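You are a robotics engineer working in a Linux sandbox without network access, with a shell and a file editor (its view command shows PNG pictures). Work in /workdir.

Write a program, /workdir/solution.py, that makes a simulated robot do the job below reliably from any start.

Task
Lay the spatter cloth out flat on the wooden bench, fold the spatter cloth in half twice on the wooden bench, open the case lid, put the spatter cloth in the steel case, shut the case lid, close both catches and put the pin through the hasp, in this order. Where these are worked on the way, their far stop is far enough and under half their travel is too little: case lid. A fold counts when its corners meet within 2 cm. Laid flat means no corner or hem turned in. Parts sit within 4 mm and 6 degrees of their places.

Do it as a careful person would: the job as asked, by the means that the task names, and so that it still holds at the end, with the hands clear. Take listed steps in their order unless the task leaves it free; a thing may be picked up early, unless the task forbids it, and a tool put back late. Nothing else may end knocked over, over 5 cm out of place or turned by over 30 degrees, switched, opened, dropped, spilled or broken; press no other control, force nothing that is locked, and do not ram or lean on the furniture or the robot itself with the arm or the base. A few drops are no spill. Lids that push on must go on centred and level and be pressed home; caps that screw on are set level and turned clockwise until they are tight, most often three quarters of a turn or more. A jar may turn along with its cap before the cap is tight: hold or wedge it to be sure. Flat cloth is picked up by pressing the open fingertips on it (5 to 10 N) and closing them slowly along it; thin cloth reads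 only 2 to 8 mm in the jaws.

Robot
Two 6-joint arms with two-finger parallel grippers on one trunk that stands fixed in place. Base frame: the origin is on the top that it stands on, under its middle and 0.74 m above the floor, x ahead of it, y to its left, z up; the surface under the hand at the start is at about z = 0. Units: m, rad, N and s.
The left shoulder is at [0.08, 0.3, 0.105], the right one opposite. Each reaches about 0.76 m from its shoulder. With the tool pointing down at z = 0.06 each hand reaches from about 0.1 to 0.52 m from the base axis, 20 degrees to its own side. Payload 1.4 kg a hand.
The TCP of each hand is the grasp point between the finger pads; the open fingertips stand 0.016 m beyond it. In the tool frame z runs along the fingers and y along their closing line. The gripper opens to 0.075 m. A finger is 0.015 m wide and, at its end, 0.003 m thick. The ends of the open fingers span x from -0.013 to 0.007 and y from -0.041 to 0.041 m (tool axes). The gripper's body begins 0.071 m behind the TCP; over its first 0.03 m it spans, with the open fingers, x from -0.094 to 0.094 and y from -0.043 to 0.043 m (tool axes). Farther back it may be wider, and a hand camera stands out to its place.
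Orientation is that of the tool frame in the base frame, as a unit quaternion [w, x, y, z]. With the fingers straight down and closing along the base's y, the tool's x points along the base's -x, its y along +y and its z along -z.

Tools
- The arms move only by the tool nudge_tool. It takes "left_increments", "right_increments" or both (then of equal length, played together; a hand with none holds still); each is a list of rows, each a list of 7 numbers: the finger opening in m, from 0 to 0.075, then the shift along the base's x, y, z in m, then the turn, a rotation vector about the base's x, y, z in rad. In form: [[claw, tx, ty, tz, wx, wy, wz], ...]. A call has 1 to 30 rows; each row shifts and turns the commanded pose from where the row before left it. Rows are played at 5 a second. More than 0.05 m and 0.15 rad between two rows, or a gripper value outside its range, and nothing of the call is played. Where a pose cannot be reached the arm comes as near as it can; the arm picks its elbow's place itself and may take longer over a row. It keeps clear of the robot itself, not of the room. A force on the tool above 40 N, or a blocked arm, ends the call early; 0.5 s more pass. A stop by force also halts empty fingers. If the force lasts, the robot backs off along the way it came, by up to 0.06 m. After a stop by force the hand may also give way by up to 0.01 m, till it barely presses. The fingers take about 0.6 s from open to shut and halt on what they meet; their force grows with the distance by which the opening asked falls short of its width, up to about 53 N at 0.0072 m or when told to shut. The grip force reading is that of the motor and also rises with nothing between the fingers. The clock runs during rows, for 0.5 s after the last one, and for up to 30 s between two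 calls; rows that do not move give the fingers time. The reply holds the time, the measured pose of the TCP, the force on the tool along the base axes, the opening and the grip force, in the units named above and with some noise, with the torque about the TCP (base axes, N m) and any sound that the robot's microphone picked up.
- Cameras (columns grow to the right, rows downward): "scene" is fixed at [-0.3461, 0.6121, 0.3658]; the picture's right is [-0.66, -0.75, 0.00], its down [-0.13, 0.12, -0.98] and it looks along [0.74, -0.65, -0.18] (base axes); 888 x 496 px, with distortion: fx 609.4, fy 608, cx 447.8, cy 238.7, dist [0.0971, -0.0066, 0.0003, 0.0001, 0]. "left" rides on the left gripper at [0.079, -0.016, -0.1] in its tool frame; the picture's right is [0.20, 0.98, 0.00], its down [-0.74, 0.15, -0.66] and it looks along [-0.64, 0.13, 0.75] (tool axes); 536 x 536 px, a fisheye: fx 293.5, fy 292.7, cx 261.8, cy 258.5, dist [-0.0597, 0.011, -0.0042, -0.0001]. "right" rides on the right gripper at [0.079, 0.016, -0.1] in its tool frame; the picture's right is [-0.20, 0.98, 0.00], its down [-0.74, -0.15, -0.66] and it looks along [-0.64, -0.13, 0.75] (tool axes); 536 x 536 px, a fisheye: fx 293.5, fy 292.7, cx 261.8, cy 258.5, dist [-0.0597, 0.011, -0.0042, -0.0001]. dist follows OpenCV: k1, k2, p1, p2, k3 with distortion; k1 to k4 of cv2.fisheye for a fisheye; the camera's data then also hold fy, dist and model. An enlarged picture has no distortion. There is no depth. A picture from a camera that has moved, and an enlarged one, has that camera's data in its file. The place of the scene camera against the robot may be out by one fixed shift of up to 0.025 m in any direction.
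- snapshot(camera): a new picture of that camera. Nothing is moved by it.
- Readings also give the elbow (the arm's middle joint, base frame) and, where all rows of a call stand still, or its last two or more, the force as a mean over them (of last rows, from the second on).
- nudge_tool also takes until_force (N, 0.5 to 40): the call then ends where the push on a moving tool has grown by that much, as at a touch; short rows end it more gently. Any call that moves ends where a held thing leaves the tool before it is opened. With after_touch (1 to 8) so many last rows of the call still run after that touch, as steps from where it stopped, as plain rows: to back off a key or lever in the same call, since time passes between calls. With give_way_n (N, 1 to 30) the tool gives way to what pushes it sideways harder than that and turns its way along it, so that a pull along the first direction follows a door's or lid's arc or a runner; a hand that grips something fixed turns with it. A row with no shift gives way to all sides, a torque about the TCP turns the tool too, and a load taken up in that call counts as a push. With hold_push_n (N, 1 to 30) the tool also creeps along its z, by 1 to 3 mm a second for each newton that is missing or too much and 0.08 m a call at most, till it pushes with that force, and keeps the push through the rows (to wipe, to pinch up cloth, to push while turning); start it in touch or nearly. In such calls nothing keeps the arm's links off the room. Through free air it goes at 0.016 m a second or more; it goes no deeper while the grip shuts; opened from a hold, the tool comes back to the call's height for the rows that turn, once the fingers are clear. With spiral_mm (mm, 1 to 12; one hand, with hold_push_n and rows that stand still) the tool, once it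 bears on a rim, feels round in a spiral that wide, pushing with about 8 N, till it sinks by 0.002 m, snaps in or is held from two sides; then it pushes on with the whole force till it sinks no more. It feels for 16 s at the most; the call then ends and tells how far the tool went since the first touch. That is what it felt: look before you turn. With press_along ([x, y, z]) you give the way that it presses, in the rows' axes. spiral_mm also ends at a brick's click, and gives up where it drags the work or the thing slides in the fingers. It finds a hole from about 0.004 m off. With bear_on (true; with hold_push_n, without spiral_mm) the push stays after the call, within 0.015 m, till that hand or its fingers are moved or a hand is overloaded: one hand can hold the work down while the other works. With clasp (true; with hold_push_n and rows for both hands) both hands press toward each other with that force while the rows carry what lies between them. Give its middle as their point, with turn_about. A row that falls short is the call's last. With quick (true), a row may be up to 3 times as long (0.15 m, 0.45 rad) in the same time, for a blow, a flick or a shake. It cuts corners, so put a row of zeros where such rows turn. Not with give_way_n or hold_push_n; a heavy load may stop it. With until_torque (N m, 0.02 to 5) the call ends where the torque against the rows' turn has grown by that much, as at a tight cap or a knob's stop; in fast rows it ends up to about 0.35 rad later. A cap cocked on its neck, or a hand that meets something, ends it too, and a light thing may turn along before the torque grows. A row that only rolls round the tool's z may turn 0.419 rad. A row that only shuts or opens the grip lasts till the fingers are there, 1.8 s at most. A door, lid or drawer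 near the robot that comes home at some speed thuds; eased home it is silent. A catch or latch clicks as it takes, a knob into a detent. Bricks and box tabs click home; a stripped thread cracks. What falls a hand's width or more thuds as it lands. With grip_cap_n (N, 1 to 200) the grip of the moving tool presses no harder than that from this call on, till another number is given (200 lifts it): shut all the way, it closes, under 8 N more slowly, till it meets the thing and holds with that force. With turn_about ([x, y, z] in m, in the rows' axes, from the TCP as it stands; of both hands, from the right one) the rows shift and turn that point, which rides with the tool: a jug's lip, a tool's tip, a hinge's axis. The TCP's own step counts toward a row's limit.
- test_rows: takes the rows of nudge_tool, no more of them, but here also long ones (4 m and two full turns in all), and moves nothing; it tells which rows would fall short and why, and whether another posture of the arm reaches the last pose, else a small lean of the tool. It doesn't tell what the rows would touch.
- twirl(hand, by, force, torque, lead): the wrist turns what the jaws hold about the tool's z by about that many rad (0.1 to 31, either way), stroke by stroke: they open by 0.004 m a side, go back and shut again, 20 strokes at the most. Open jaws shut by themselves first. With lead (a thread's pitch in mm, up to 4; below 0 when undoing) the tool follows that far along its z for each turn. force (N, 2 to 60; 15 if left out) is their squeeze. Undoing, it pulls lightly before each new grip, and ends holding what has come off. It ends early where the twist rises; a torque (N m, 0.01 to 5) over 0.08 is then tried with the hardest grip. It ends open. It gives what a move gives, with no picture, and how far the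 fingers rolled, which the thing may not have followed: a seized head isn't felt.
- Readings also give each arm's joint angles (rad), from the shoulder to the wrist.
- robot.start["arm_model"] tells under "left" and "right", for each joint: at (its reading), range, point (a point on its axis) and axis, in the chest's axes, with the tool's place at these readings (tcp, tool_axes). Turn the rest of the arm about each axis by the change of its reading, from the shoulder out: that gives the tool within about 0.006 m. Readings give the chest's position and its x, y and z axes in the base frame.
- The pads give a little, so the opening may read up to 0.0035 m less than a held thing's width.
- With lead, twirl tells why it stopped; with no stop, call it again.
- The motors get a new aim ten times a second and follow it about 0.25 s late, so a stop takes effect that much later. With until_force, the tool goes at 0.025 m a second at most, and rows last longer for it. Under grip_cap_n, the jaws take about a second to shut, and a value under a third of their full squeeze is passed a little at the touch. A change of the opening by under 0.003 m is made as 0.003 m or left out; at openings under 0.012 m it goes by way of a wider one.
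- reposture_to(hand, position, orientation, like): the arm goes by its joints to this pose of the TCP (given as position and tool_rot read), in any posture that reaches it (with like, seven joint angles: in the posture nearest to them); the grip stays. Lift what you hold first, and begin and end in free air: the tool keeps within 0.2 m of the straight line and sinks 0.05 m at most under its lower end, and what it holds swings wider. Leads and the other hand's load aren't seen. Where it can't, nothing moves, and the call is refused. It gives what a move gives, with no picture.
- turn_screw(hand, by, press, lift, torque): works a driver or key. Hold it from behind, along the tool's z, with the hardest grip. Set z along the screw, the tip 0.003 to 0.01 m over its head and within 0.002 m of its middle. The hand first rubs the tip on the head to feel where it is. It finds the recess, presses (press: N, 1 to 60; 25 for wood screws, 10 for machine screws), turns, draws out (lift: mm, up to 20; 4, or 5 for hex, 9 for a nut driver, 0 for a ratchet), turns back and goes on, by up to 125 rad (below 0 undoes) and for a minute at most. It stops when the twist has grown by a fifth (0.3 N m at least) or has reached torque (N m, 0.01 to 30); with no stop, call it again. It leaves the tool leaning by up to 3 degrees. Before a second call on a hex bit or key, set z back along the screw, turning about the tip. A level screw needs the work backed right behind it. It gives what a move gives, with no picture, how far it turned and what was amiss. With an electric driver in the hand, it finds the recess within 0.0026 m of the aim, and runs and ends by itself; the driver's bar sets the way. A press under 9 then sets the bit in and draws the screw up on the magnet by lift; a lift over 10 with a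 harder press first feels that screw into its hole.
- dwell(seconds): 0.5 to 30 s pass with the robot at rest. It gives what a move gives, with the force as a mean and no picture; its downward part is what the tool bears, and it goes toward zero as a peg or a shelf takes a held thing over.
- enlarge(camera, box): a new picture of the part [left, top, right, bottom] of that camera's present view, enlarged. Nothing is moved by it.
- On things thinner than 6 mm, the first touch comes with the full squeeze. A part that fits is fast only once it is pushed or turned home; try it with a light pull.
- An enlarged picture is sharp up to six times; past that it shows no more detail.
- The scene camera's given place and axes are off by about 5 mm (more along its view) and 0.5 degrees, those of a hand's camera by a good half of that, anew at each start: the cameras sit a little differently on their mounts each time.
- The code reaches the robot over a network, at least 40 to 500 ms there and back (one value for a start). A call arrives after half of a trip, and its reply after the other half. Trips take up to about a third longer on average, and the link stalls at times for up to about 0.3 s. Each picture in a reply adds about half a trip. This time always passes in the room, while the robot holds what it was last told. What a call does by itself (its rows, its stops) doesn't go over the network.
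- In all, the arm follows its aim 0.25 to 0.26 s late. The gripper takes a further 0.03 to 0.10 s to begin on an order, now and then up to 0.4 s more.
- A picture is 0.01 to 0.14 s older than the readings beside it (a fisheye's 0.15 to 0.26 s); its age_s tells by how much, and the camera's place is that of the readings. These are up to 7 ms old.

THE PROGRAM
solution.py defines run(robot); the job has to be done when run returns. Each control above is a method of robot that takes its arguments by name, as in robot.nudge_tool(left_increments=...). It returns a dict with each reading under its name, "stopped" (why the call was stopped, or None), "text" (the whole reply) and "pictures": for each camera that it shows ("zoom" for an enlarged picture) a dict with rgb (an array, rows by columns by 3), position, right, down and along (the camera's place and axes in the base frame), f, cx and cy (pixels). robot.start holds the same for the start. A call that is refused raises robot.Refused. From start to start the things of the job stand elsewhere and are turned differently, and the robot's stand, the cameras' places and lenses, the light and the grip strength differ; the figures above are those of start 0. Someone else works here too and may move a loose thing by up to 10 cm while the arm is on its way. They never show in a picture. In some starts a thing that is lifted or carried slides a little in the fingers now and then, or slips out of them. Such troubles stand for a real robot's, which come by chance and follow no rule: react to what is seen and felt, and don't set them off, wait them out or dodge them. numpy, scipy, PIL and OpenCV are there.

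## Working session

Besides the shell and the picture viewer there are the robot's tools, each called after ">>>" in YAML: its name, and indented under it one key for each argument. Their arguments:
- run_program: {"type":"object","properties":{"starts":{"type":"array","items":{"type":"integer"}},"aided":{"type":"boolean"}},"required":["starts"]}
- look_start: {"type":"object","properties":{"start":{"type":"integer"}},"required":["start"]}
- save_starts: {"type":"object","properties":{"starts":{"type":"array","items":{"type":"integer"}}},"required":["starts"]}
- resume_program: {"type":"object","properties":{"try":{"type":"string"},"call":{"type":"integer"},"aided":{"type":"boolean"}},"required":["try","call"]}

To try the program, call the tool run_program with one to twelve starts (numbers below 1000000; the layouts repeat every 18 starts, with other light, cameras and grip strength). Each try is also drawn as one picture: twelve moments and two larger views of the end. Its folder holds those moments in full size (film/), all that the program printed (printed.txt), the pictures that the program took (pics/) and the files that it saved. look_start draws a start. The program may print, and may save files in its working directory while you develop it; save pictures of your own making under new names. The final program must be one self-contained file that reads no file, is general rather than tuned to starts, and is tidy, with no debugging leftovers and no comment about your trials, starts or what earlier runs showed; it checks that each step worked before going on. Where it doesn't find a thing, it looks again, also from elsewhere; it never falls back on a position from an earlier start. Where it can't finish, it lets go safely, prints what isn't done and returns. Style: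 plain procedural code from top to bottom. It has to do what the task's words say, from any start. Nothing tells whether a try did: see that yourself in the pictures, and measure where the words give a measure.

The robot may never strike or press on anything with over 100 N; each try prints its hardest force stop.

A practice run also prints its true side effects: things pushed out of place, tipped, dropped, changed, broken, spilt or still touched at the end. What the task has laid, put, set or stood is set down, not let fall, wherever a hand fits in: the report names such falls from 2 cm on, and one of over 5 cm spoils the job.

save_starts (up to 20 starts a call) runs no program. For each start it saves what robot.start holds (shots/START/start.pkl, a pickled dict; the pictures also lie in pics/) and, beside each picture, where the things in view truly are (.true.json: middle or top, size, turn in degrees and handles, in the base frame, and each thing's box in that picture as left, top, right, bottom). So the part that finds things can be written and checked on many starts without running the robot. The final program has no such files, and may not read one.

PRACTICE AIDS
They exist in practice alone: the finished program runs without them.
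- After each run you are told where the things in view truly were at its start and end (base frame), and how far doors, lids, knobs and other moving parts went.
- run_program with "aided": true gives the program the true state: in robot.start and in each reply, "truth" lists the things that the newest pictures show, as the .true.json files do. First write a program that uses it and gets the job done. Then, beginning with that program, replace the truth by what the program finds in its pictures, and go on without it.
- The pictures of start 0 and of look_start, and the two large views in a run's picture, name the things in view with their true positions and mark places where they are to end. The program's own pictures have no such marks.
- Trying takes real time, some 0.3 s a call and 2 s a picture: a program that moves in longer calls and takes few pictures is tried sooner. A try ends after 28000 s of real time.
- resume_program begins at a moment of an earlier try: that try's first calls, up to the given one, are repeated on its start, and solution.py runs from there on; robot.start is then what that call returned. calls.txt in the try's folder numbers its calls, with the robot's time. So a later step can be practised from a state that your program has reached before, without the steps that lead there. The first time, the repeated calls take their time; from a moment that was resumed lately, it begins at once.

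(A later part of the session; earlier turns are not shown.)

>>> run_program:
  starts: [108,109,110,111,112,115,116,117,118,120,121,125]
  aided: true

```text
start 108: the program ran to its end; ended at 1209 s after 686 calls; force stops 2, the hardest at 40 N; side effects: none; picture: runs/028_start108/film.png
truly, at the start (base frame, m): spatter cloth middle [0.361, -0.178, 0.016], its own corners [[0.397, -0.097, 0.001], [0.461, -0.24, 0.001], [0.394, -0.152, 0.048], [0.254, -0.112, 0.001]], 30% lying open; wooden bench top [0.295, 0.2, 0.0], turned 90.0 degrees; case lid middle [0.37, 0.088, 0.054], turned to -0.0 degrees (shut 0.0, open 102.0); steel case top [0.37, 0.095, 0.004], turned 0.0 degrees; locking pin middle [0.114, 0.11, 0.008], turned 70.0 degrees; bracket rib middle [0.435, 0.34, 0.041], turned -90.0 degrees; clamp nut middle [0.345, 0.332, 0.022], turned -90.0 degrees; clamp strap middle [0.375, 0.39, 0.025], turned -90.0 degrees; clamp nut middle [0.27, 0.332, 0.022], turned -90.0 degrees; clamp strap middle [0.375, 0.446, 0.025], turned -90.0 degrees; box leaflet middle [0.589, -0.31, 0.133], turned -90.0 degrees; heel pin middle [0.26, 0.39, 0.025], turned -90.0 degrees; stop pin middle [0.2, 0.334, 0.035], turned -90.0 degrees; heel pin middle [0.26, 0.446, 0.025], turned -90.0 degrees; tee weld sample middle [0.295, -0.465, 0.022], turned -90.0 degrees; steel case middle [0.356, 0.083, 0.025], turned 0.0 degrees
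truly, at the end (base frame, m): wooden bench top [0.295, 0.2, 0.0], turned 90.0 degrees; case lid middle [0.381, 0.1, 0.054], turned to -0.0 degrees (shut 0.0, open 102.0); steel case top [0.381, 0.107, 0.004], turned 4.0 degrees; locking pin middle [0.415, -0.02, 0.008], turned 108.0 degrees; far case catch middle [0.459, -0.014, 0.047], turned to 0.0 degrees (shut 0.0, open 50.0); near case catch middle [0.32, -0.023, 0.047], turned to 0.0 degrees (shut 0.0, open 50.0); steel case middle [0.368, 0.094, 0.025], turned 4.0 degrees; butt weld sample middle [0.21, -0.439, 0.018], turned -90.0 degrees; tee weld sample middle [0.295, -0.465, 0.022], turned -90.0 degrees; lap weld sample middle [0.21, -0.502, 0.018], turned -90.0 degrees; corner weld sample middle [0.295, -0.545, 0.022], turned -90.0 degrees; pipe weld sample middle [0.21, -0.568, 0.022], turned -90.0 degrees; box leaflet middle [0.589, -0.31, 0.133], turned -90.0 degrees; bracket rib middle [0.435, 0.34, 0.041], turned -90.0 degrees; clamp nut middle [0.345, 0.332, 0.022], turned -90.0 degrees; clamp nut middle [0.27, 0.332, 0.022], turned -90.0 degrees
truly, parts that move: case lid turns from 0 (shut) to 102 (open) degrees: -0 at the start, -0 to 102 on the way, -0 at the end; near case catch turns from 0 (shut) to 50 (open) degrees: 50 at the start, 0 to 50 on the way, 0 at the end; far case catch turns from 0 (shut) to 50 (open) degrees: 50 at the start, -0 to 50 on the way, 0 at the end
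Stopped: the pin is not through the hasp. Not done: put the pin through the hasp.

start 109: the program ran to its end; ended at 884 s after 436 calls; force stops 0; side effects: none; picture: runs/028_start109/film.png
truly, at the start (base frame, m): spatter cloth middle [0.239, -0.253, 0.018], its own corners [[0.292, -0.187, 0.001], [0.304, -0.342, 0.001], [0.251, -0.241, 0.054], [0.171, -0.159, 0.001]], 29% lying open; wooden bench top [0.245, 0.2, 0.0], turned 90.0 degrees; case lid middle [0.32, 0.088, 0.054], turned to -0.0 degrees (shut 0.0, open 102.0); steel case top [0.32, 0.095, 0.004], turned 0.0 degrees; locking pin middle [0.138, 0.087, 0.008], turned -28.0 degrees; bracket rib middle [0.385, 0.34, 0.041], turned -90.0 degrees; box leaflet middle [0.539, -0.31, 0.133], turned -90.0 degrees; clamp nut middle [0.295, 0.332, 0.022], turned -90.0 degrees; clamp strap middle [0.325, 0.39, 0.025], turned -90.0 degrees; clamp strap middle [0.325, 0.446, 0.025], turned -90.0 degrees; clamp nut middle [0.22, 0.332, 0.022], turned -90.0 degrees; heel pin middle [0.21, 0.39, 0.025], turned -90.0 degrees; steel case middle [0.306, 0.083, 0.025], turned 0.0 degrees; tee weld sample middle [0.245, -0.465, 0.022], turned -90.0 degrees; heel pin middle [0.21, 0.446, 0.025], turned -90.0 degrees; far case catch middle [0.39, -0.053, 0.03], turned to 50.0 degrees (shut 0.0, open 50.0)
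truly, at the end (base frame, m): case lid middle [0.32, 0.088, 0.054], turned to -0.0 degrees (shut 0.0, open 102.0); steel case top [0.32, 0.095, 0.004], turned 0.0 degrees; locking pin middle [0.207, -0.299, 0.008], turned -150.0 degrees; clamp nut middle [0.295, 0.332, 0.022], turned -90.0 degrees; clamp nut middle [0.22, 0.332, 0.022], turned -90.0 degrees; heel pin middle [0.21, 0.39, 0.025], turned -90.0 degrees; stop pin middle [0.15, 0.334, 0.035], turned -90.0 degrees; clamp strap middle [0.325, 0.39, 0.025], turned -90.0 degrees; bracket rib middle [0.385, 0.34, 0.041], turned -90.0 degrees; stop pin middle [0.15, 0.39, 0.035], turned -90.0 degrees; heel pin middle [0.21, 0.446, 0.025], turned -90.0 degrees; clamp strap middle [0.325, 0.446, 0.025], turned -90.0 degrees; butt weld sample middle [0.16, -0.439, 0.018], turned -90.0 degrees; tee weld sample middle [0.245, -0.465, 0.022], turned -90.0 degrees; stop pin middle [0.15, 0.446, 0.035], turned -90.0 degrees; lap weld sample middle [0.16, -0.502, 0.018], turned -90.0 degrees
truly, parts that move: case lid turns from 0 (shut) to 102 (open) degrees: -0 at the start, -0 to 102 on the way, -0 at the end; far case catch turns from 0 (shut) to 50 (open) degrees: 50 at the start, 0.1 to 50 on the way, 0.1 at the end; near case catch turns from 0 (shut) to 50 (open) degrees: 50 at the start, 0.1 to 50 on the way, 0.1 at the end
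Stopped: the right arm met something on its way. Not done: put the pin through the hasp.

start 110: the program ran to its end; ended at 1251 s after 741 calls; force stops 0; side effects: none; picture: runs/028_start110/film.png
truly, at the start (base frame, m): spatter cloth middle [0.256, -0.228, 0.018], its own corners [[0.28, -0.148, 0.001], [0.352, -0.274, 0.001], [0.302, -0.223, 0.034], [0.147, -0.174, 0.001]], 28% lying open; wooden bench top [0.245, 0.2, 0.0], turned 90.0 degrees; case lid middle [0.32, 0.088, 0.054], turned to -0.0 degrees (shut 0.0, open 102.0); steel case top [0.32, 0.095, 0.004], turned 0.0 degrees; bracket rib middle [0.385, 0.34, 0.041], turned -90.0 degrees; box leaflet middle [0.539, -0.31, 0.133], turned -90.0 degrees; clamp nut middle [0.295, 0.332, 0.022], turned -90.0 degrees; clamp strap middle [0.325, 0.39, 0.025], turned -90.0 degrees; clamp strap middle [0.325, 0.446, 0.025], turned -90.0 degrees; clamp nut middle [0.22, 0.332, 0.022], turned -90.0 degrees; heel pin middle [0.21, 0.39, 0.025], turned -90.0 degrees; steel case middle [0.306, 0.083, 0.025], turned 0.0 degrees; tee weld sample middle [0.245, -0.465, 0.022], turned -90.0 degrees; heel pin middle [0.21, 0.446, 0.025], turned -90.0 degrees; far case catch middle [0.39, -0.053, 0.03], turned to 50.0 degrees (shut 0.0, open 50.0); stop pin middle [0.15, 0.334, 0.035], turned -90.0 degrees
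truly, at the end (base frame, m): spatter cloth middle [0.304, -0.256, 0.007], its own corners [[0.394, -0.192, 0.023], [0.411, -0.126, 0.001], [0.134, -0.178, 0.001], [0.258, -0.412, 0.019]], 64% lying open; wooden bench top [0.245, 0.2, 0.0], turned 90.0 degrees; case lid middle [0.32, 0.088, 0.054], turned to -0.0 degrees (shut 0.0, open 102.0); locking pin middle [0.149, 0.019, 0.007], turned -170.0 degrees; near case catch middle [0.25, -0.053, 0.03], turned to 50.0 degrees (shut 0.0, open 50.0); tee weld sample middle [0.245, -0.465, 0.022], turned -90.0 degrees; butt weld sample middle [0.16, -0.439, 0.018], turned -90.0 degrees; far case catch middle [0.39, -0.053, 0.03], turned to 50.0 degrees (shut 0.0, open 50.0); lap weld sample middle [0.16, -0.502, 0.018], turned -90.0 degrees; corner weld sample middle [0.245, -0.545, 0.022], turned -90.0 degrees; box leaflet middle [0.539, -0.31, 0.133], turned -90.0 degrees; pipe weld sample middle [0.16, -0.568, 0.022], turned -90.0 degrees; steel case middle [0.306, 0.083, 0.025], turned 0.0 degrees
truly, parts that move: case lid turns from 0 (shut) to 102 (open) degrees: -0 at the start, -0 to -0 on the way, -0 at the end; far case catch turns from 0 (shut) to 50 (open) degrees: 50 at the start, 50 to 50 on the way, 50 at the end; near case catch turns from 0 (shut) to 50 (open) degrees: 50 at the start, 50 to 50 on the way, 50 at the end
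 > LIMIT and not getattr(D, 'over', 0): D.over = 1; raise RuntimeError('time')
                                                                           ^^^^^^^^^^^^^^^^^^^^^^^^^^
RuntimeError: time

start 111: the program ran to its end; ended at 1092 s after 626 calls; force stops 0; side effects: none; picture: runs/028_start111/film.png
truly, at the start (base frame, m): spatter cloth middle [0.31, -0.273, 0.018], its own corners [[0.346, -0.193, 0.001], [0.409, -0.331, 0.001], [0.328, -0.26, 0.047], [0.194, -0.226, 0.001]], 29% lying open; wooden bench top [0.295, 0.15, 0.0], turned 90.0 degrees; case lid middle [0.37, 0.038, 0.054], turned to -0.0 degrees (shut 0.0, open 102.0); steel case top [0.37, 0.045, 0.004], turned 0.0 degrees; locking pin middle [0.133, 0.003, 0.008], turned -171.0 degrees; bracket rib middle [0.435, 0.29, 0.041], turned -90.0 degrees; clamp strap middle [0.375, 0.34, 0.025], turned -90.0 degrees; clamp nut middle [0.345, 0.282, 0.022], turned -90.0 degrees; clamp strap middle [0.375, 0.396, 0.025], turned -90.0 degrees; clamp nut middle [0.27, 0.282, 0.022], turned -90.0 degrees; heel pin middle [0.26, 0.34, 0.025], turned -90.0 degrees; heel pin middle [0.26, 0.396, 0.025], turned -90.0 degrees; box leaflet middle [0.589, -0.36, 0.133], turned -90.0 degrees; stop pin middle [0.2, 0.284, 0.035], turned -90.0 degrees; stop pin middle [0.2, 0.34, 0.035], turned -90.0 degrees; far case catch middle [0.44, -0.103, 0.03], turned to 50.0 degrees (shut 0.0, open 50.0)
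truly, at the end (base frame, m): spatter cloth middle [0.376, 0.061, 0.022], its own corners [[0.335, 0.111, 0.007], [0.34, 0.111, 0.005], [0.349, 0.146, 0.016], [0.294, 0.089, 0.013]], 22% lying open; wooden bench top [0.295, 0.15, 0.0], turned 90.0 degrees; case lid middle [0.37, 0.038, 0.054], turned to -0.0 degrees (shut 0.0, open 102.0); steel case top [0.37, 0.045, 0.004], turned 0.0 degrees; locking pin middle [0.134, 0.002, 0.008], turned -172.0 degrees; near case catch middle [0.3, -0.081, 0.047], turned to 0.0 degrees (shut 0.0, open 50.0); butt weld sample middle [0.21, -0.489, 0.018], turned -90.0 degrees; steel case middle [0.356, 0.034, 0.025], turned 0.0 degrees; tee weld sample middle [0.295, -0.515, 0.022], turned -90.0 degrees; stop pin middle [0.2, 0.284, 0.035], turned -90.0 degrees; lap weld sample middle [0.21, -0.552, 0.018], turned -90.0 degrees; clamp nut middle [0.27, 0.282, 0.022], turned -90.0 degrees; corner weld sample middle [0.295, -0.595, 0.022], turned -90.0 degrees; far case catch middle [0.44, -0.08, 0.047], turned to 0.0 degrees (shut 0.0, open 50.0); stop pin middle [0.2, 0.34, 0.035], turned -90.0 degrees; box leaflet middle [0.589, -0.36, 0.133], turned -90.0 degrees
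truly, parts that move: case lid turns from 0 (shut) to 102 (open) degrees: -0 at the start, -0 to 102 on the way, -0 at the end; far case catch turns from 0 (shut) to 50 (open) degrees: 50 at the start, -0 to 50 on the way, 0 at the end; near case catch turns from 0 (shut) to 50 (open) degrees: 50 at the start, 0 to 50 on the way, 0 at the end
Stopped: a place is out of reach. Not done: put the pin through the hasp.

start 112: the program ran to its end; ended at 1251 s after 604 calls; force stops 0; side effects: spatter cloth is still touched; picture: runs/028_start112/film.png
truly, at the start (base frame, m): spatter cloth middle [0.399, -0.202, 0.018], its own corners [[0.433, -0.127, 0.005], [0.494, -0.268, 0.001], [0.456, -0.222, 0.032], [0.278, -0.161, 0.001]], 29% lying open; wooden bench top [0.345, 0.2, 0.0], turned 90.0 degrees; case lid middle [0.42, 0.088, 0.054], turned to -0.0 degrees (shut 0.0, open 102.0); steel case top [0.42, 0.095, 0.004], turned 0.0 degrees; locking pin middle [0.189, 0.137, 0.008], turned 63.0 degrees; clamp nut middle [0.395, 0.332, 0.022], turned -90.0 degrees; bracket rib middle [0.485, 0.34, 0.041], turned -90.0 degrees; clamp nut middle [0.32, 0.332, 0.022], turned -90.0 degrees; clamp strap middle [0.425, 0.39, 0.025], turned -90.0 degrees; heel pin middle [0.31, 0.39, 0.025], turned -90.0 degrees; stop pin middle [0.25, 0.334, 0.035], turned -90.0 degrees; clamp strap middle [0.425, 0.446, 0.025], turned -90.0 degrees; stop pin middle [0.25, 0.39, 0.035], turned -90.0 degrees; heel pin middle [0.31, 0.446, 0.025], turned -90.0 degrees; tee weld sample middle [0.345, -0.465, 0.022], turned -90.0 degrees; butt weld sample middle [0.26, -0.439, 0.018], turned -90.0 degrees
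truly, at the end (base frame, m): spatter cloth middle [0.297, -0.215, 0.002], its own corners [[0.429, -0.046, 0.001], [0.165, -0.084, 0.002], [0.194, -0.379, 0.002], [0.458, -0.347, 0.013]], 95% lying open; wooden bench top [0.345, 0.2, 0.0], turned 90.0 degrees; case lid middle [0.42, 0.088, 0.054], turned to -0.0 degrees (shut 0.0, open 102.0); locking pin middle [0.189, 0.137, 0.008], turned 63.0 degrees; butt weld sample middle [0.26, -0.439, 0.018], turned -90.0 degrees; lap weld sample middle [0.26, -0.502, 0.018], turned -90.0 degrees; tee weld sample middle [0.345, -0.465, 0.022], turned -90.0 degrees; near case catch middle [0.35, -0.053, 0.03], turned to 50.0 degrees (shut 0.0, open 50.0); corner weld sample middle [0.345, -0.545, 0.022], turned -90.0 degrees; steel case middle [0.406, 0.083, 0.025], turned 0.0 degrees; far case catch middle [0.49, -0.053, 0.03], turned to 50.0 degrees (shut 0.0, open 50.0); stop pin middle [0.25, 0.334, 0.035], turned -90.0 degrees; box leaflet middle [0.639, -0.31, 0.133], turned -90.0 degrees
truly, parts that move: case lid turns from 0 (shut) to 102 (open) degrees: -0 at the start, -0 to -0 on the way, -0 at the end; near case catch turns from 0 (shut) to 50 (open) degrees: 50 at the start, 50 to 50 on the way, 50 at the end; far case catch turns from 0 (shut) to 50 (open) degrees: 50 at the start, 50 to 50 on the way, 50 at the end
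 > LIMIT and not getattr(D, 'over', 0): D.over = 1; raise RuntimeError('time')
                                                                           ^^^^^^^^^^^^^^^^^^^^^^^^^^
RuntimeError: time

start 115: the program ran to its end; ended at 722 s after 430 calls; force stops 0; side effects: none; picture: runs/028_start115/film.png
truly, at the start (base frame, m): spatter cloth middle [0.381, -0.283, 0.021], its own corners [[0.446, -0.232, 0.002], [0.417, -0.383, 0.001], [0.398, -0.347, 0.066], [0.313, -0.163, 0.004]], 28% lying open; wooden bench top [0.345, 0.15, 0.0], turned 90.0 degrees; case lid middle [0.42, 0.038, 0.054], turned to -0.0 degrees (shut 0.0, open 102.0); steel case top [0.42, 0.045, 0.004], turned 0.0 degrees; locking pin middle [0.248, 0.154, 0.008], turned 152.0 degrees; clamp nut middle [0.395, 0.282, 0.022], turned -90.0 degrees; clamp strap middle [0.425, 0.34, 0.025], turned -90.0 degrees; bracket rib middle [0.485, 0.29, 0.041], turned -90.0 degrees; clamp nut middle [0.32, 0.282, 0.022], turned -90.0 degrees; heel pin middle [0.31, 0.34, 0.025], turned -90.0 degrees; clamp strap middle [0.425, 0.396, 0.025], turned -90.0 degrees; heel pin middle [0.31, 0.396, 0.025], turned -90.0 degrees; stop pin middle [0.25, 0.284, 0.035], turned -90.0 degrees; stop pin middle [0.25, 0.34, 0.035], turned -90.0 degrees; stop pin middle [0.25, 0.396, 0.035], turned -90.0 degrees; near case catch middle [0.35, -0.103, 0.03], turned to 50.0 degrees (shut 0.0, open 50.0)
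truly, at the end (base frame, m): wooden bench top [0.345, 0.15, 0.0], turned 90.0 degrees; case lid middle [0.42, 0.038, 0.054], turned to -0.0 degrees (shut 0.0, open 102.0); locking pin middle [0.25, 0.153, 0.008], turned 152.0 degrees; stop pin middle [0.25, 0.284, 0.035], turned -90.0 degrees; clamp nut middle [0.32, 0.282, 0.022], turned -90.0 degrees; stop pin middle [0.25, 0.34, 0.035], turned -90.0 degrees; clamp nut middle [0.395, 0.282, 0.022], turned -90.0 degrees; steel case middle [0.406, 0.034, 0.025], turned 0.0 degrees; stop pin middle [0.25, 0.396, 0.035], turned -90.0 degrees; butt weld sample middle [0.26, -0.489, 0.018], turned -90.0 degrees; heel pin middle [0.31, 0.396, 0.025], turned -90.0 degrees; clamp strap middle [0.425, 0.34, 0.025], turned -90.0 degrees; bracket rib middle [0.485, 0.29, 0.041], turned -90.0 degrees; tee weld sample middle [0.345, -0.515, 0.022], turned -90.0 degrees; near case catch middle [0.35, -0.081, 0.047], turned to 0.0 degrees (shut 0.0, open 50.0); lap weld sample middle [0.26, -0.552, 0.018], turned -90.0 degrees
truly, parts that move: case lid turns from 0 (shut) to 102 (open) degrees: -0 at the start, -0 to 102 on the way, -0 at the end; near case catch turns from 0 (shut) to 50 (open) degrees: 50 at the start, 0 to 50 on the way, 0 at the end; far case catch turns from 0 (shut) to 50 (open) degrees: 50 at the start, -0 to 50 on the way, 0 at the end
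Stopped: a place is out of reach. Not done: put the pin through the hasp.

start 116: the program ran to its end; ended at 578 s after 331 calls; force stops 0; side effects: none; picture: runs/028_start116/film.png
truly, at the start (base frame, m): spatter cloth middle [0.272, -0.174, 0.015], its own corners [[0.309, -0.096, 0.001], [0.373, -0.231, 0.002], [0.261, -0.129, 0.036], [0.171, -0.112, 0.001]], 30% lying open; wooden bench top [0.245, 0.25, 0.0], turned 90.0 degrees; case lid middle [0.32, 0.138, 0.054], turned to -0.0 degrees (shut 0.0, open 102.0); steel case top [0.32, 0.145, 0.004], turned 0.0 degrees; locking pin middle [0.156, 0.009, 0.008], turned -34.0 degrees; bracket rib middle [0.385, 0.39, 0.041], turned -90.0 degrees; box leaflet middle [0.539, -0.26, 0.133], turned -90.0 degrees; clamp nut middle [0.295, 0.382, 0.022], turned -90.0 degrees; clamp strap middle [0.325, 0.44, 0.025], turned -90.0 degrees; steel case middle [0.306, 0.133, 0.025], turned 0.0 degrees; clamp nut middle [0.22, 0.382, 0.022], turned -90.0 degrees; tee weld sample middle [0.245, -0.415, 0.022], turned -90.0 degrees; clamp strap middle [0.325, 0.496, 0.025], turned -90.0 degrees; heel pin middle [0.21, 0.44, 0.025], turned -90.0 degrees; corner weld sample middle [0.245, -0.495, 0.022], turned -90.0 degrees; heel pin middle [0.21, 0.496, 0.025], turned -90.0 degrees
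truly, at the end (base frame, m): spatter cloth middle [0.331, -0.12, 0.01], its own corners [[0.254, -0.056, 0.001], [0.274, -0.046, 0.001], [0.272, -0.067, 0.022], [0.263, -0.094, 0.019]], 25% lying open; case lid middle [0.32, 0.139, 0.054], turned to -0.0 degrees (shut 0.0, open 102.0); locking pin middle [0.156, 0.009, 0.008], turned -34.0 degrees; clamp nut middle [0.295, 0.382, 0.022], turned -90.0 degrees; clamp nut middle [0.22, 0.382, 0.022], turned -90.0 degrees; stop pin middle [0.15, 0.384, 0.035], turned -90.0 degrees; bracket rib middle [0.385, 0.39, 0.041], turned -90.0 degrees; heel pin middle [0.21, 0.44, 0.025], turned -90.0 degrees; clamp strap middle [0.325, 0.44, 0.025], turned -90.0 degrees; stop pin middle [0.15, 0.44, 0.035], turned -90.0 degrees; heel pin middle [0.21, 0.496, 0.025], turned -90.0 degrees; clamp strap middle [0.325, 0.496, 0.025], turned -90.0 degrees; stop pin middle [0.15, 0.496, 0.035], turned -90.0 degrees; steel case middle [0.306, 0.134, 0.025], turned 0.0 degrees; near case catch middle [0.25, -0.002, 0.03], turned to 50.0 degrees (shut 0.0, open 50.0); far case catch middle [0.39, -0.002, 0.03], turned to 50.0 degrees (shut 0.0, open 50.0)
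truly, parts that move: case lid turns from 0 (shut) to 102 (open) degrees: -0 at the start, -0 to 102 on the way, -0 at the end; near case catch turns from 0 (shut) to 50 (open) degrees: 50 at the start, 50 to 50 on the way, 50 at the end; far case catch turns from 0 (shut) to 50 (open) degrees: 50 at the start, 50 to 50 on the way, 50 at the end
Stopped: the lid is not open. Not done: open the lid, put the cloth in the case, shut the lid, close the catches, put the pin through the hasp.

start 117: the program ran to its end; ended at 1251 s after 730 calls; force stops 0; side effects: spatter cloth is still touched; picture: runs/028_start117/film.png
truly, at the start (base frame, m): spatter cloth middle [0.333, -0.223, 0.017], its own corners [[0.349, -0.159, 0.001], [0.426, -0.289, 0.001], [0.328, -0.169, 0.022], [0.223, -0.171, 0.001]], 27% lying open; wooden bench top [0.295, 0.2, 0.0], turned 90.0 degrees; case lid middle [0.37, 0.088, 0.054], turned to -0.0 degrees (shut 0.0, open 102.0); steel case top [0.37, 0.095, 0.004], turned 0.0 degrees; locking pin middle [0.316, -0.084, 0.008], turned -116.0 degrees; bracket rib middle [0.435, 0.34, 0.041], turned -90.0 degrees; clamp nut middle [0.345, 0.332, 0.022], turned -90.0 degrees; clamp strap middle [0.375, 0.39, 0.025], turned -90.0 degrees; clamp nut middle [0.27, 0.332, 0.022], turned -90.0 degrees; clamp strap middle [0.375, 0.446, 0.025], turned -90.0 degrees; heel pin middle [0.26, 0.39, 0.025], turned -90.0 degrees; box leaflet middle [0.589, -0.31, 0.133], turned -90.0 degrees; heel pin middle [0.26, 0.446, 0.025], turned -90.0 degrees; tee weld sample middle [0.295, -0.465, 0.022], turned -90.0 degrees; steel case middle [0.356, 0.083, 0.025], turned 0.0 degrees; butt weld sample middle [0.21, -0.439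, 0.018], turned -90.0 degrees
truly, at the end (base frame, m): spatter cloth middle [0.32, -0.211, 0.213], its own corners [[0.303, -0.332, 0.303], [0.352, -0.161, 0.25], [0.29, -0.219, 0.068], [0.309, -0.258, 0.069]], 11% lying open; case lid middle [0.37, 0.088, 0.054], turned to -0.0 degrees (shut 0.0, open 102.0); locking pin middle [0.172, 0.012, 0.008], turned 68.0 degrees; near case catch middle [0.3, -0.053, 0.03], turned to 50.0 degrees (shut 0.0, open 50.0); far case catch middle [0.44, -0.053, 0.03], turned to 50.0 degrees (shut 0.0, open 50.0); butt weld sample middle [0.21, -0.439, 0.018], turned -90.0 degrees; tee weld sample middle [0.295, -0.465, 0.022], turned -90.0 degrees; lap weld sample middle [0.21, -0.502, 0.018], turned -90.0 degrees; box leaflet middle [0.589, -0.31, 0.133], turned -90.0 degrees; corner weld sample middle [0.295, -0.545, 0.022], turned -90.0 degrees; steel case middle [0.356, 0.084, 0.025], turned 0.0 degrees; pipe weld sample middle [0.21, -0.568, 0.022], turned -90.0 degrees
truly, parts that move: case lid turns from 0 (shut) to 102 (open) degrees: -0 at the start, -0 to -0 on the way, -0 at the end; near case catch turns from 0 (shut) to 50 (open) degrees: 50 at the start, 50 to 50 on the way, 50 at the end; far case catch turns from 0 (shut) to 50 (open) degrees: 50 at the start, 50 to 50 on the way, 50 at the end
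 > LIMIT and not getattr(D, 'over', 0): D.over = 1; raise RuntimeError('time')
                                                                           ^^^^^^^^^^^^^^^^^^^^^^^^^^
RuntimeError: time

start 118: the program ran to its end; ended at 1256 s after 693 calls; force stops 0; side effects: none; picture: runs/028_start118/film.png
truly, at the start (base frame, m): spatter cloth middle [0.332, -0.211, 0.019], its own corners [[0.383, -0.148, 0.001], [0.397, -0.301, 0.001], [0.374, -0.216, 0.053], [0.266, -0.121, 0.001]], 27% lying open; wooden bench top [0.345, 0.2, 0.0], turned 90.0 degrees; case lid middle [0.42, 0.088, 0.054], turned to -0.0 degrees (shut 0.0, open 102.0); steel case top [0.42, 0.095, 0.004], turned 0.0 degrees; clamp nut middle [0.395, 0.332, 0.022], turned -90.0 degrees; bracket rib middle [0.485, 0.34, 0.041], turned -90.0 degrees; clamp nut middle [0.32, 0.332, 0.022], turned -90.0 degrees; clamp strap middle [0.425, 0.39, 0.025], turned -90.0 degrees; heel pin middle [0.31, 0.39, 0.025], turned -90.0 degrees; stop pin middle [0.25, 0.334, 0.035], turned -90.0 degrees; clamp strap middle [0.425, 0.446, 0.025], turned -90.0 degrees; stop pin middle [0.25, 0.39, 0.035], turned -90.0 degrees; heel pin middle [0.31, 0.446, 0.025], turned -90.0 degrees; tee weld sample middle [0.345, -0.465, 0.022], turned -90.0 degrees; butt weld sample middle [0.26, -0.439, 0.018], turned -90.0 degrees; stop pin middle [0.25, 0.446, 0.035], turned -90.0 degrees
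truly, at the end (base frame, m): spatter cloth middle [0.243, -0.23, 0.004], its own corners [[0.284, -0.37, 0.001], [0.27, -0.4, 0.001], [0.337, -0.11, 0.001], [0.326, -0.09, 0.001]], 52% lying open; wooden bench top [0.345, 0.2, 0.0], turned 90.0 degrees; case lid middle [0.42, 0.088, 0.054], turned to -0.0 degrees (shut 0.0, open 102.0); locking pin middle [0.121, 0.057, 0.008], turned 117.0 degrees; butt weld sample middle [0.26, -0.439, 0.018], turned -90.0 degrees; stop pin middle [0.25, 0.334, 0.035], turned -90.0 degrees; stop pin middle [0.25, 0.39, 0.035], turned -90.0 degrees; lap weld sample middle [0.26, -0.502, 0.018], turned -90.0 degrees; clamp nut middle [0.32, 0.332, 0.022], turned -90.0 degrees; heel pin middle [0.31, 0.39, 0.025], turned -90.0 degrees; stop pin middle [0.25, 0.446, 0.035], turned -90.0 degrees; tee weld sample middle [0.345, -0.465, 0.022], turned -90.0 degrees; heel pin middle [0.31, 0.446, 0.025], turned -90.0 degrees; clamp nut middle [0.395, 0.332, 0.022], turned -90.0 degrees; clamp strap middle [0.425, 0.39, 0.025], turned -90.0 degrees; corner weld sample middle [0.345, -0.545, 0.022], turned -90.0 degrees
truly, parts that move: case lid turns from 0 (shut) to 102 (open) degrees: -0 at the start, -0 to -0 on the way, -0 at the end; near case catch turns from 0 (shut) to 50 (open) degrees: 50 at the start, 50 to 50 on the way, 50 at the end; far case catch turns from 0 (shut) to 50 (open) degrees: 50 at the start, 50 to 50 on the way, 50 at the end
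 > LIMIT and not getattr(D, 'over', 0): D.over = 1; raise RuntimeError('time')
                                                                           ^^^^^^^^^^^^^^^^^^^^^^^^^^
RuntimeError: time

start 120: the program ran to its end; ended at 1250 s after 794 calls; force stops 0; side effects: spatter cloth is still touched; picture: runs/028_start120/film.png
truly, at the start (base frame, m): spatter cloth middle [0.366, -0.316, 0.015], its own corners [[0.4, -0.227, 0.001], [0.465, -0.373, 0.002], [0.353, -0.283, 0.035], [0.268, -0.251, 0.001]], 31% lying open; wooden bench top [0.345, 0.15, 0.0], turned 90.0 degrees; case lid middle [0.42, 0.038, 0.054], turned to -0.0 degrees (shut 0.0, open 102.0); steel case top [0.42, 0.045, 0.004], turned 0.0 degrees; locking pin middle [0.244, 0.079, 0.008], turned 52.0 degrees; clamp nut middle [0.395, 0.282, 0.022], turned -90.0 degrees; clamp strap middle [0.425, 0.34, 0.025], turned -90.0 degrees; bracket rib middle [0.485, 0.29, 0.041], turned -90.0 degrees; clamp nut middle [0.32, 0.282, 0.022], turned -90.0 degrees; heel pin middle [0.31, 0.34, 0.025], turned -90.0 degrees; clamp strap middle [0.425, 0.396, 0.025], turned -90.0 degrees; heel pin middle [0.31, 0.396, 0.025], turned -90.0 degrees; stop pin middle [0.25, 0.284, 0.035], turned -90.0 degrees; stop pin middle [0.25, 0.34, 0.035], turned -90.0 degrees; stop pin middle [0.25, 0.396, 0.035], turned -90.0 degrees; near case catch middle [0.35, -0.103, 0.03], turned to 50.0 degrees (shut 0.0, open 50.0)
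truly, at the end (base frame, m): spatter cloth middle [0.227, -0.3, 0.006], its own corners [[0.128, -0.166, 0.001], [0.211, -0.218, 0.003], [0.424, -0.355, 0.002], [0.183, -0.399, 0.001]], 61% lying open; case lid middle [0.42, 0.038, 0.054], turned to -0.0 degrees (shut 0.0, open 102.0); locking pin middle [0.244, 0.079, 0.008], turned 52.0 degrees; butt weld sample middle [0.26, -0.489, 0.018], turned -90.0 degrees; stop pin middle [0.25, 0.284, 0.035], turned -90.0 degrees; heel pin middle [0.31, 0.34, 0.025], turned -90.0 degrees; lap weld sample middle [0.26, -0.552, 0.018], turned -90.0 degrees; clamp nut middle [0.32, 0.282, 0.022], turned -90.0 degrees; heel pin middle [0.31, 0.396, 0.025], turned -90.0 degrees; clamp nut middle [0.395, 0.282, 0.022], turned -90.0 degrees; tee weld sample middle [0.345, -0.515, 0.022], turned -90.0 degrees; pipe weld sample middle [0.26, -0.618, 0.022], turned -90.0 degrees; clamp strap middle [0.425, 0.34, 0.025], turned -90.0 degrees; clamp strap middle [0.425, 0.396, 0.025], turned -90.0 degrees; corner weld sample middle [0.345, -0.595, 0.022], turned -90.0 degrees; bracket rib middle [0.485, 0.29, 0.041], turned -90.0 degrees
truly, parts that move: case lid turns from 0 (shut) to 102 (open) degrees: -0 at the start, -0 to -0 on the way, -0 at the end; near case catch turns from 0 (shut) to 50 (open) degrees: 50 at the start, 50 to 50 on the way, 50 at the end; far case catch turns from 0 (shut) to 50 (open) degrees: 50 at the start, 50 to 50 on the way, 50 at the end
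 > LIMIT and not getattr(D, 'over', 0): D.over = 1; raise RuntimeError('time')
                                                                           ^^^^^^^^^^^^^^^^^^^^^^^^^^
RuntimeError: time

start 121: the program ran to its end; ended at 1250 s after 708 calls; force stops 0; side effects: spatter cloth is still touched; picture: runs/028_start121/film.png
truly, at the start (base frame, m): spatter cloth middle [0.361, -0.21, 0.019], its own corners [[0.395, -0.155, 0.001], [0.424, -0.295, 0.001], [0.381, -0.17, 0.022], [0.274, -0.135, 0.001]], 24% lying open; wooden bench top [0.295, 0.25, 0.0], turned 90.0 degrees; case lid middle [0.37, 0.138, 0.054], turned to -0.0 degrees (shut 0.0, open 102.0); steel case top [0.37, 0.145, 0.004], turned 0.0 degrees; locking pin middle [0.31, -0.034, 0.008], turned -85.0 degrees; bracket rib middle [0.435, 0.39, 0.041], turned -90.0 degrees; clamp nut middle [0.345, 0.382, 0.022], turned -90.0 degrees; clamp strap middle [0.375, 0.44, 0.025], turned -90.0 degrees; clamp nut middle [0.27, 0.382, 0.022], turned -90.0 degrees; tee weld sample middle [0.295, -0.415, 0.022], turned -90.0 degrees; steel case middle [0.356, 0.133, 0.025], turned 0.0 degrees; box leaflet middle [0.589, -0.26, 0.133], turned -90.0 degrees; heel pin middle [0.26, 0.44, 0.025], turned -90.0 degrees; clamp strap middle [0.375, 0.496, 0.025], turned -90.0 degrees; butt weld sample middle [0.21, -0.389, 0.018], turned -90.0 degrees; corner weld sample middle [0.295, -0.495, 0.022], turned -90.0 degrees
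truly, at the end (base frame, m): spatter cloth middle [0.381, -0.24, 0.011], its own corners [[0.369, -0.111, 0.009], [0.337, -0.386, 0.034], [0.284, -0.301, 0.001], [0.367, -0.16, 0.025]], 37% lying open; wooden bench top [0.295, 0.25, 0.0], turned 90.0 degrees; case lid middle [0.37, 0.138, 0.054], turned to -0.0 degrees (shut 0.0, open 102.0); locking pin middle [0.172, 0.058, 0.007], turned -104.0 degrees; tee weld sample middle [0.295, -0.415, 0.022], turned -90.0 degrees; butt weld sample middle [0.21, -0.389, 0.018], turned -90.0 degrees; corner weld sample middle [0.295, -0.495, 0.022], turned -90.0 degrees; lap weld sample middle [0.21, -0.452, 0.018], turned -90.0 degrees; pipe weld sample middle [0.21, -0.518, 0.022], turned -90.0 degrees; box leaflet middle [0.589, -0.26, 0.133], turned -90.0 degrees; near case catch middle [0.3, 0.004, 0.039], turned to 30.3 degrees (shut 0.0, open 50.0); far case catch middle [0.44, -0.003, 0.03], turned to 50.0 degrees (shut 0.0, open 50.0); steel case middle [0.356, 0.134, 0.025], turned 0.0 degrees
truly, parts that move: case lid turns from 0 (shut) to 102 (open) degrees: -0 at the start, -0 to -0 on the way, -0 at the end; near case catch turns from 0 (shut) to 50 (open) degrees: 50 at the start, 30.3 to 50 on the way, 30.3 at the end; far case catch turns from 0 (shut) to 50 (open) degrees: 50 at the start, 50 to 50 on the way, 50 at the end
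 > LIMIT and not getattr(D, 'over', 0): D.over = 1; raise RuntimeError('time')
                                                                           ^^^^^^^^^^^^^^^^^^^^^^^^^^
RuntimeError: time

start 125: the program ran to its end; ended at 70 s after 48 calls; force stops 0; side effects: none; picture: runs/028_start125/film.png
truly, at the start (base frame, m): spatter cloth middle [0.3, -0.147, 0.019], its own corners [[0.337, -0.094, 0.001], [0.374, -0.229, 0.001], [0.361, -0.15, 0.062], [0.203, -0.057, 0.001]], 27% lying open; wooden bench top [0.245, 0.3, 0.0], turned 90.0 degrees; case lid middle [0.32, 0.188, 0.054], turned to -0.0 degrees (shut 0.0, open 102.0); steel case top [0.32, 0.195, 0.004], turned 0.0 degrees; locking pin middle [0.078, 0.104, 0.008], turned -110.0 degrees; bracket rib middle [0.385, 0.44, 0.041], turned -90.0 degrees; box leaflet middle [0.539, -0.21, 0.133], turned -90.0 degrees; steel case middle [0.306, 0.183, 0.025], turned 0.0 degrees; clamp nut middle [0.295, 0.432, 0.022], turned -90.0 degrees; tee weld sample middle [0.245, -0.365, 0.022], turned -90.0 degrees; clamp strap middle [0.325, 0.49, 0.025], turned -90.0 degrees; corner weld sample middle [0.245, -0.445, 0.022], turned -90.0 degrees; clamp nut middle [0.22, 0.432, 0.022], turned -90.0 degrees; far case catch middle [0.39, 0.047, 0.03], turned to 50.0 degrees (shut 0.0, open 50.0); butt weld sample middle [0.16, -0.339, 0.018], turned -90.0 degrees; clamp strap middle [0.325, 0.546, 0.025], turned -90.0 degrees
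truly, at the end (base frame, m): spatter cloth middle [0.3, -0.147, 0.019], its own corners [[0.337, -0.094, 0.001], [0.374, -0.229, 0.001], [0.361, -0.15, 0.062], [0.203, -0.057, 0.001]], 27% lying open; case lid middle [0.32, 0.188, 0.054], turned to -0.0 degrees (shut 0.0, open 102.0); locking pin middle [0.078, 0.104, 0.008], turned -110.0 degrees; near case catch middle [0.25, 0.047, 0.03], turned to 50.0 degrees (shut 0.0, open 50.0); far case catch middle [0.39, 0.047, 0.03], turned to 50.0 degrees (shut 0.0, open 50.0); clamp nut middle [0.295, 0.432, 0.022], turned -90.0 degrees; clamp nut middle [0.22, 0.432, 0.022], turned -90.0 degrees; stop pin middle [0.15, 0.434, 0.035], turned -90.0 degrees; steel case middle [0.306, 0.183, 0.025], turned 0.0 degrees; bracket rib middle [0.385, 0.44, 0.041], turned -90.0 degrees; heel pin middle [0.21, 0.49, 0.025], turned -90.0 degrees; clamp strap middle [0.325, 0.49, 0.025], turned -90.0 degrees; stop pin middle [0.15, 0.49, 0.035], turned -90.0 degrees; heel pin middle [0.21, 0.546, 0.025], turned -90.0 degrees; clamp strap middle [0.325, 0.546, 0.025], turned -90.0 degrees; stop pin middle [0.15, 0.546, 0.035], turned -90.0 degrees
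truly, parts that move: case lid turns from 0 (shut) to 102 (open) degrees: -0 at the start, -0 to -0 on the way, -0 at the end; far case catch turns from 0 (shut) to 50 (open) degrees: 50 at the start, 50 to 50 on the way, 50 at the end; near case catch turns from 0 (shut) to 50 (open) degrees: 50 at the start, 50 to 50 on the way, 50 at the end
tion_base_impl.py", line 4866, in _quantile
    slices_having_nans = np.isnan(arr[-1, ...])
                                  ~~~^^^^^^^^^
IndexError: index -1 is out of bounds for axis 0 with size 0
```

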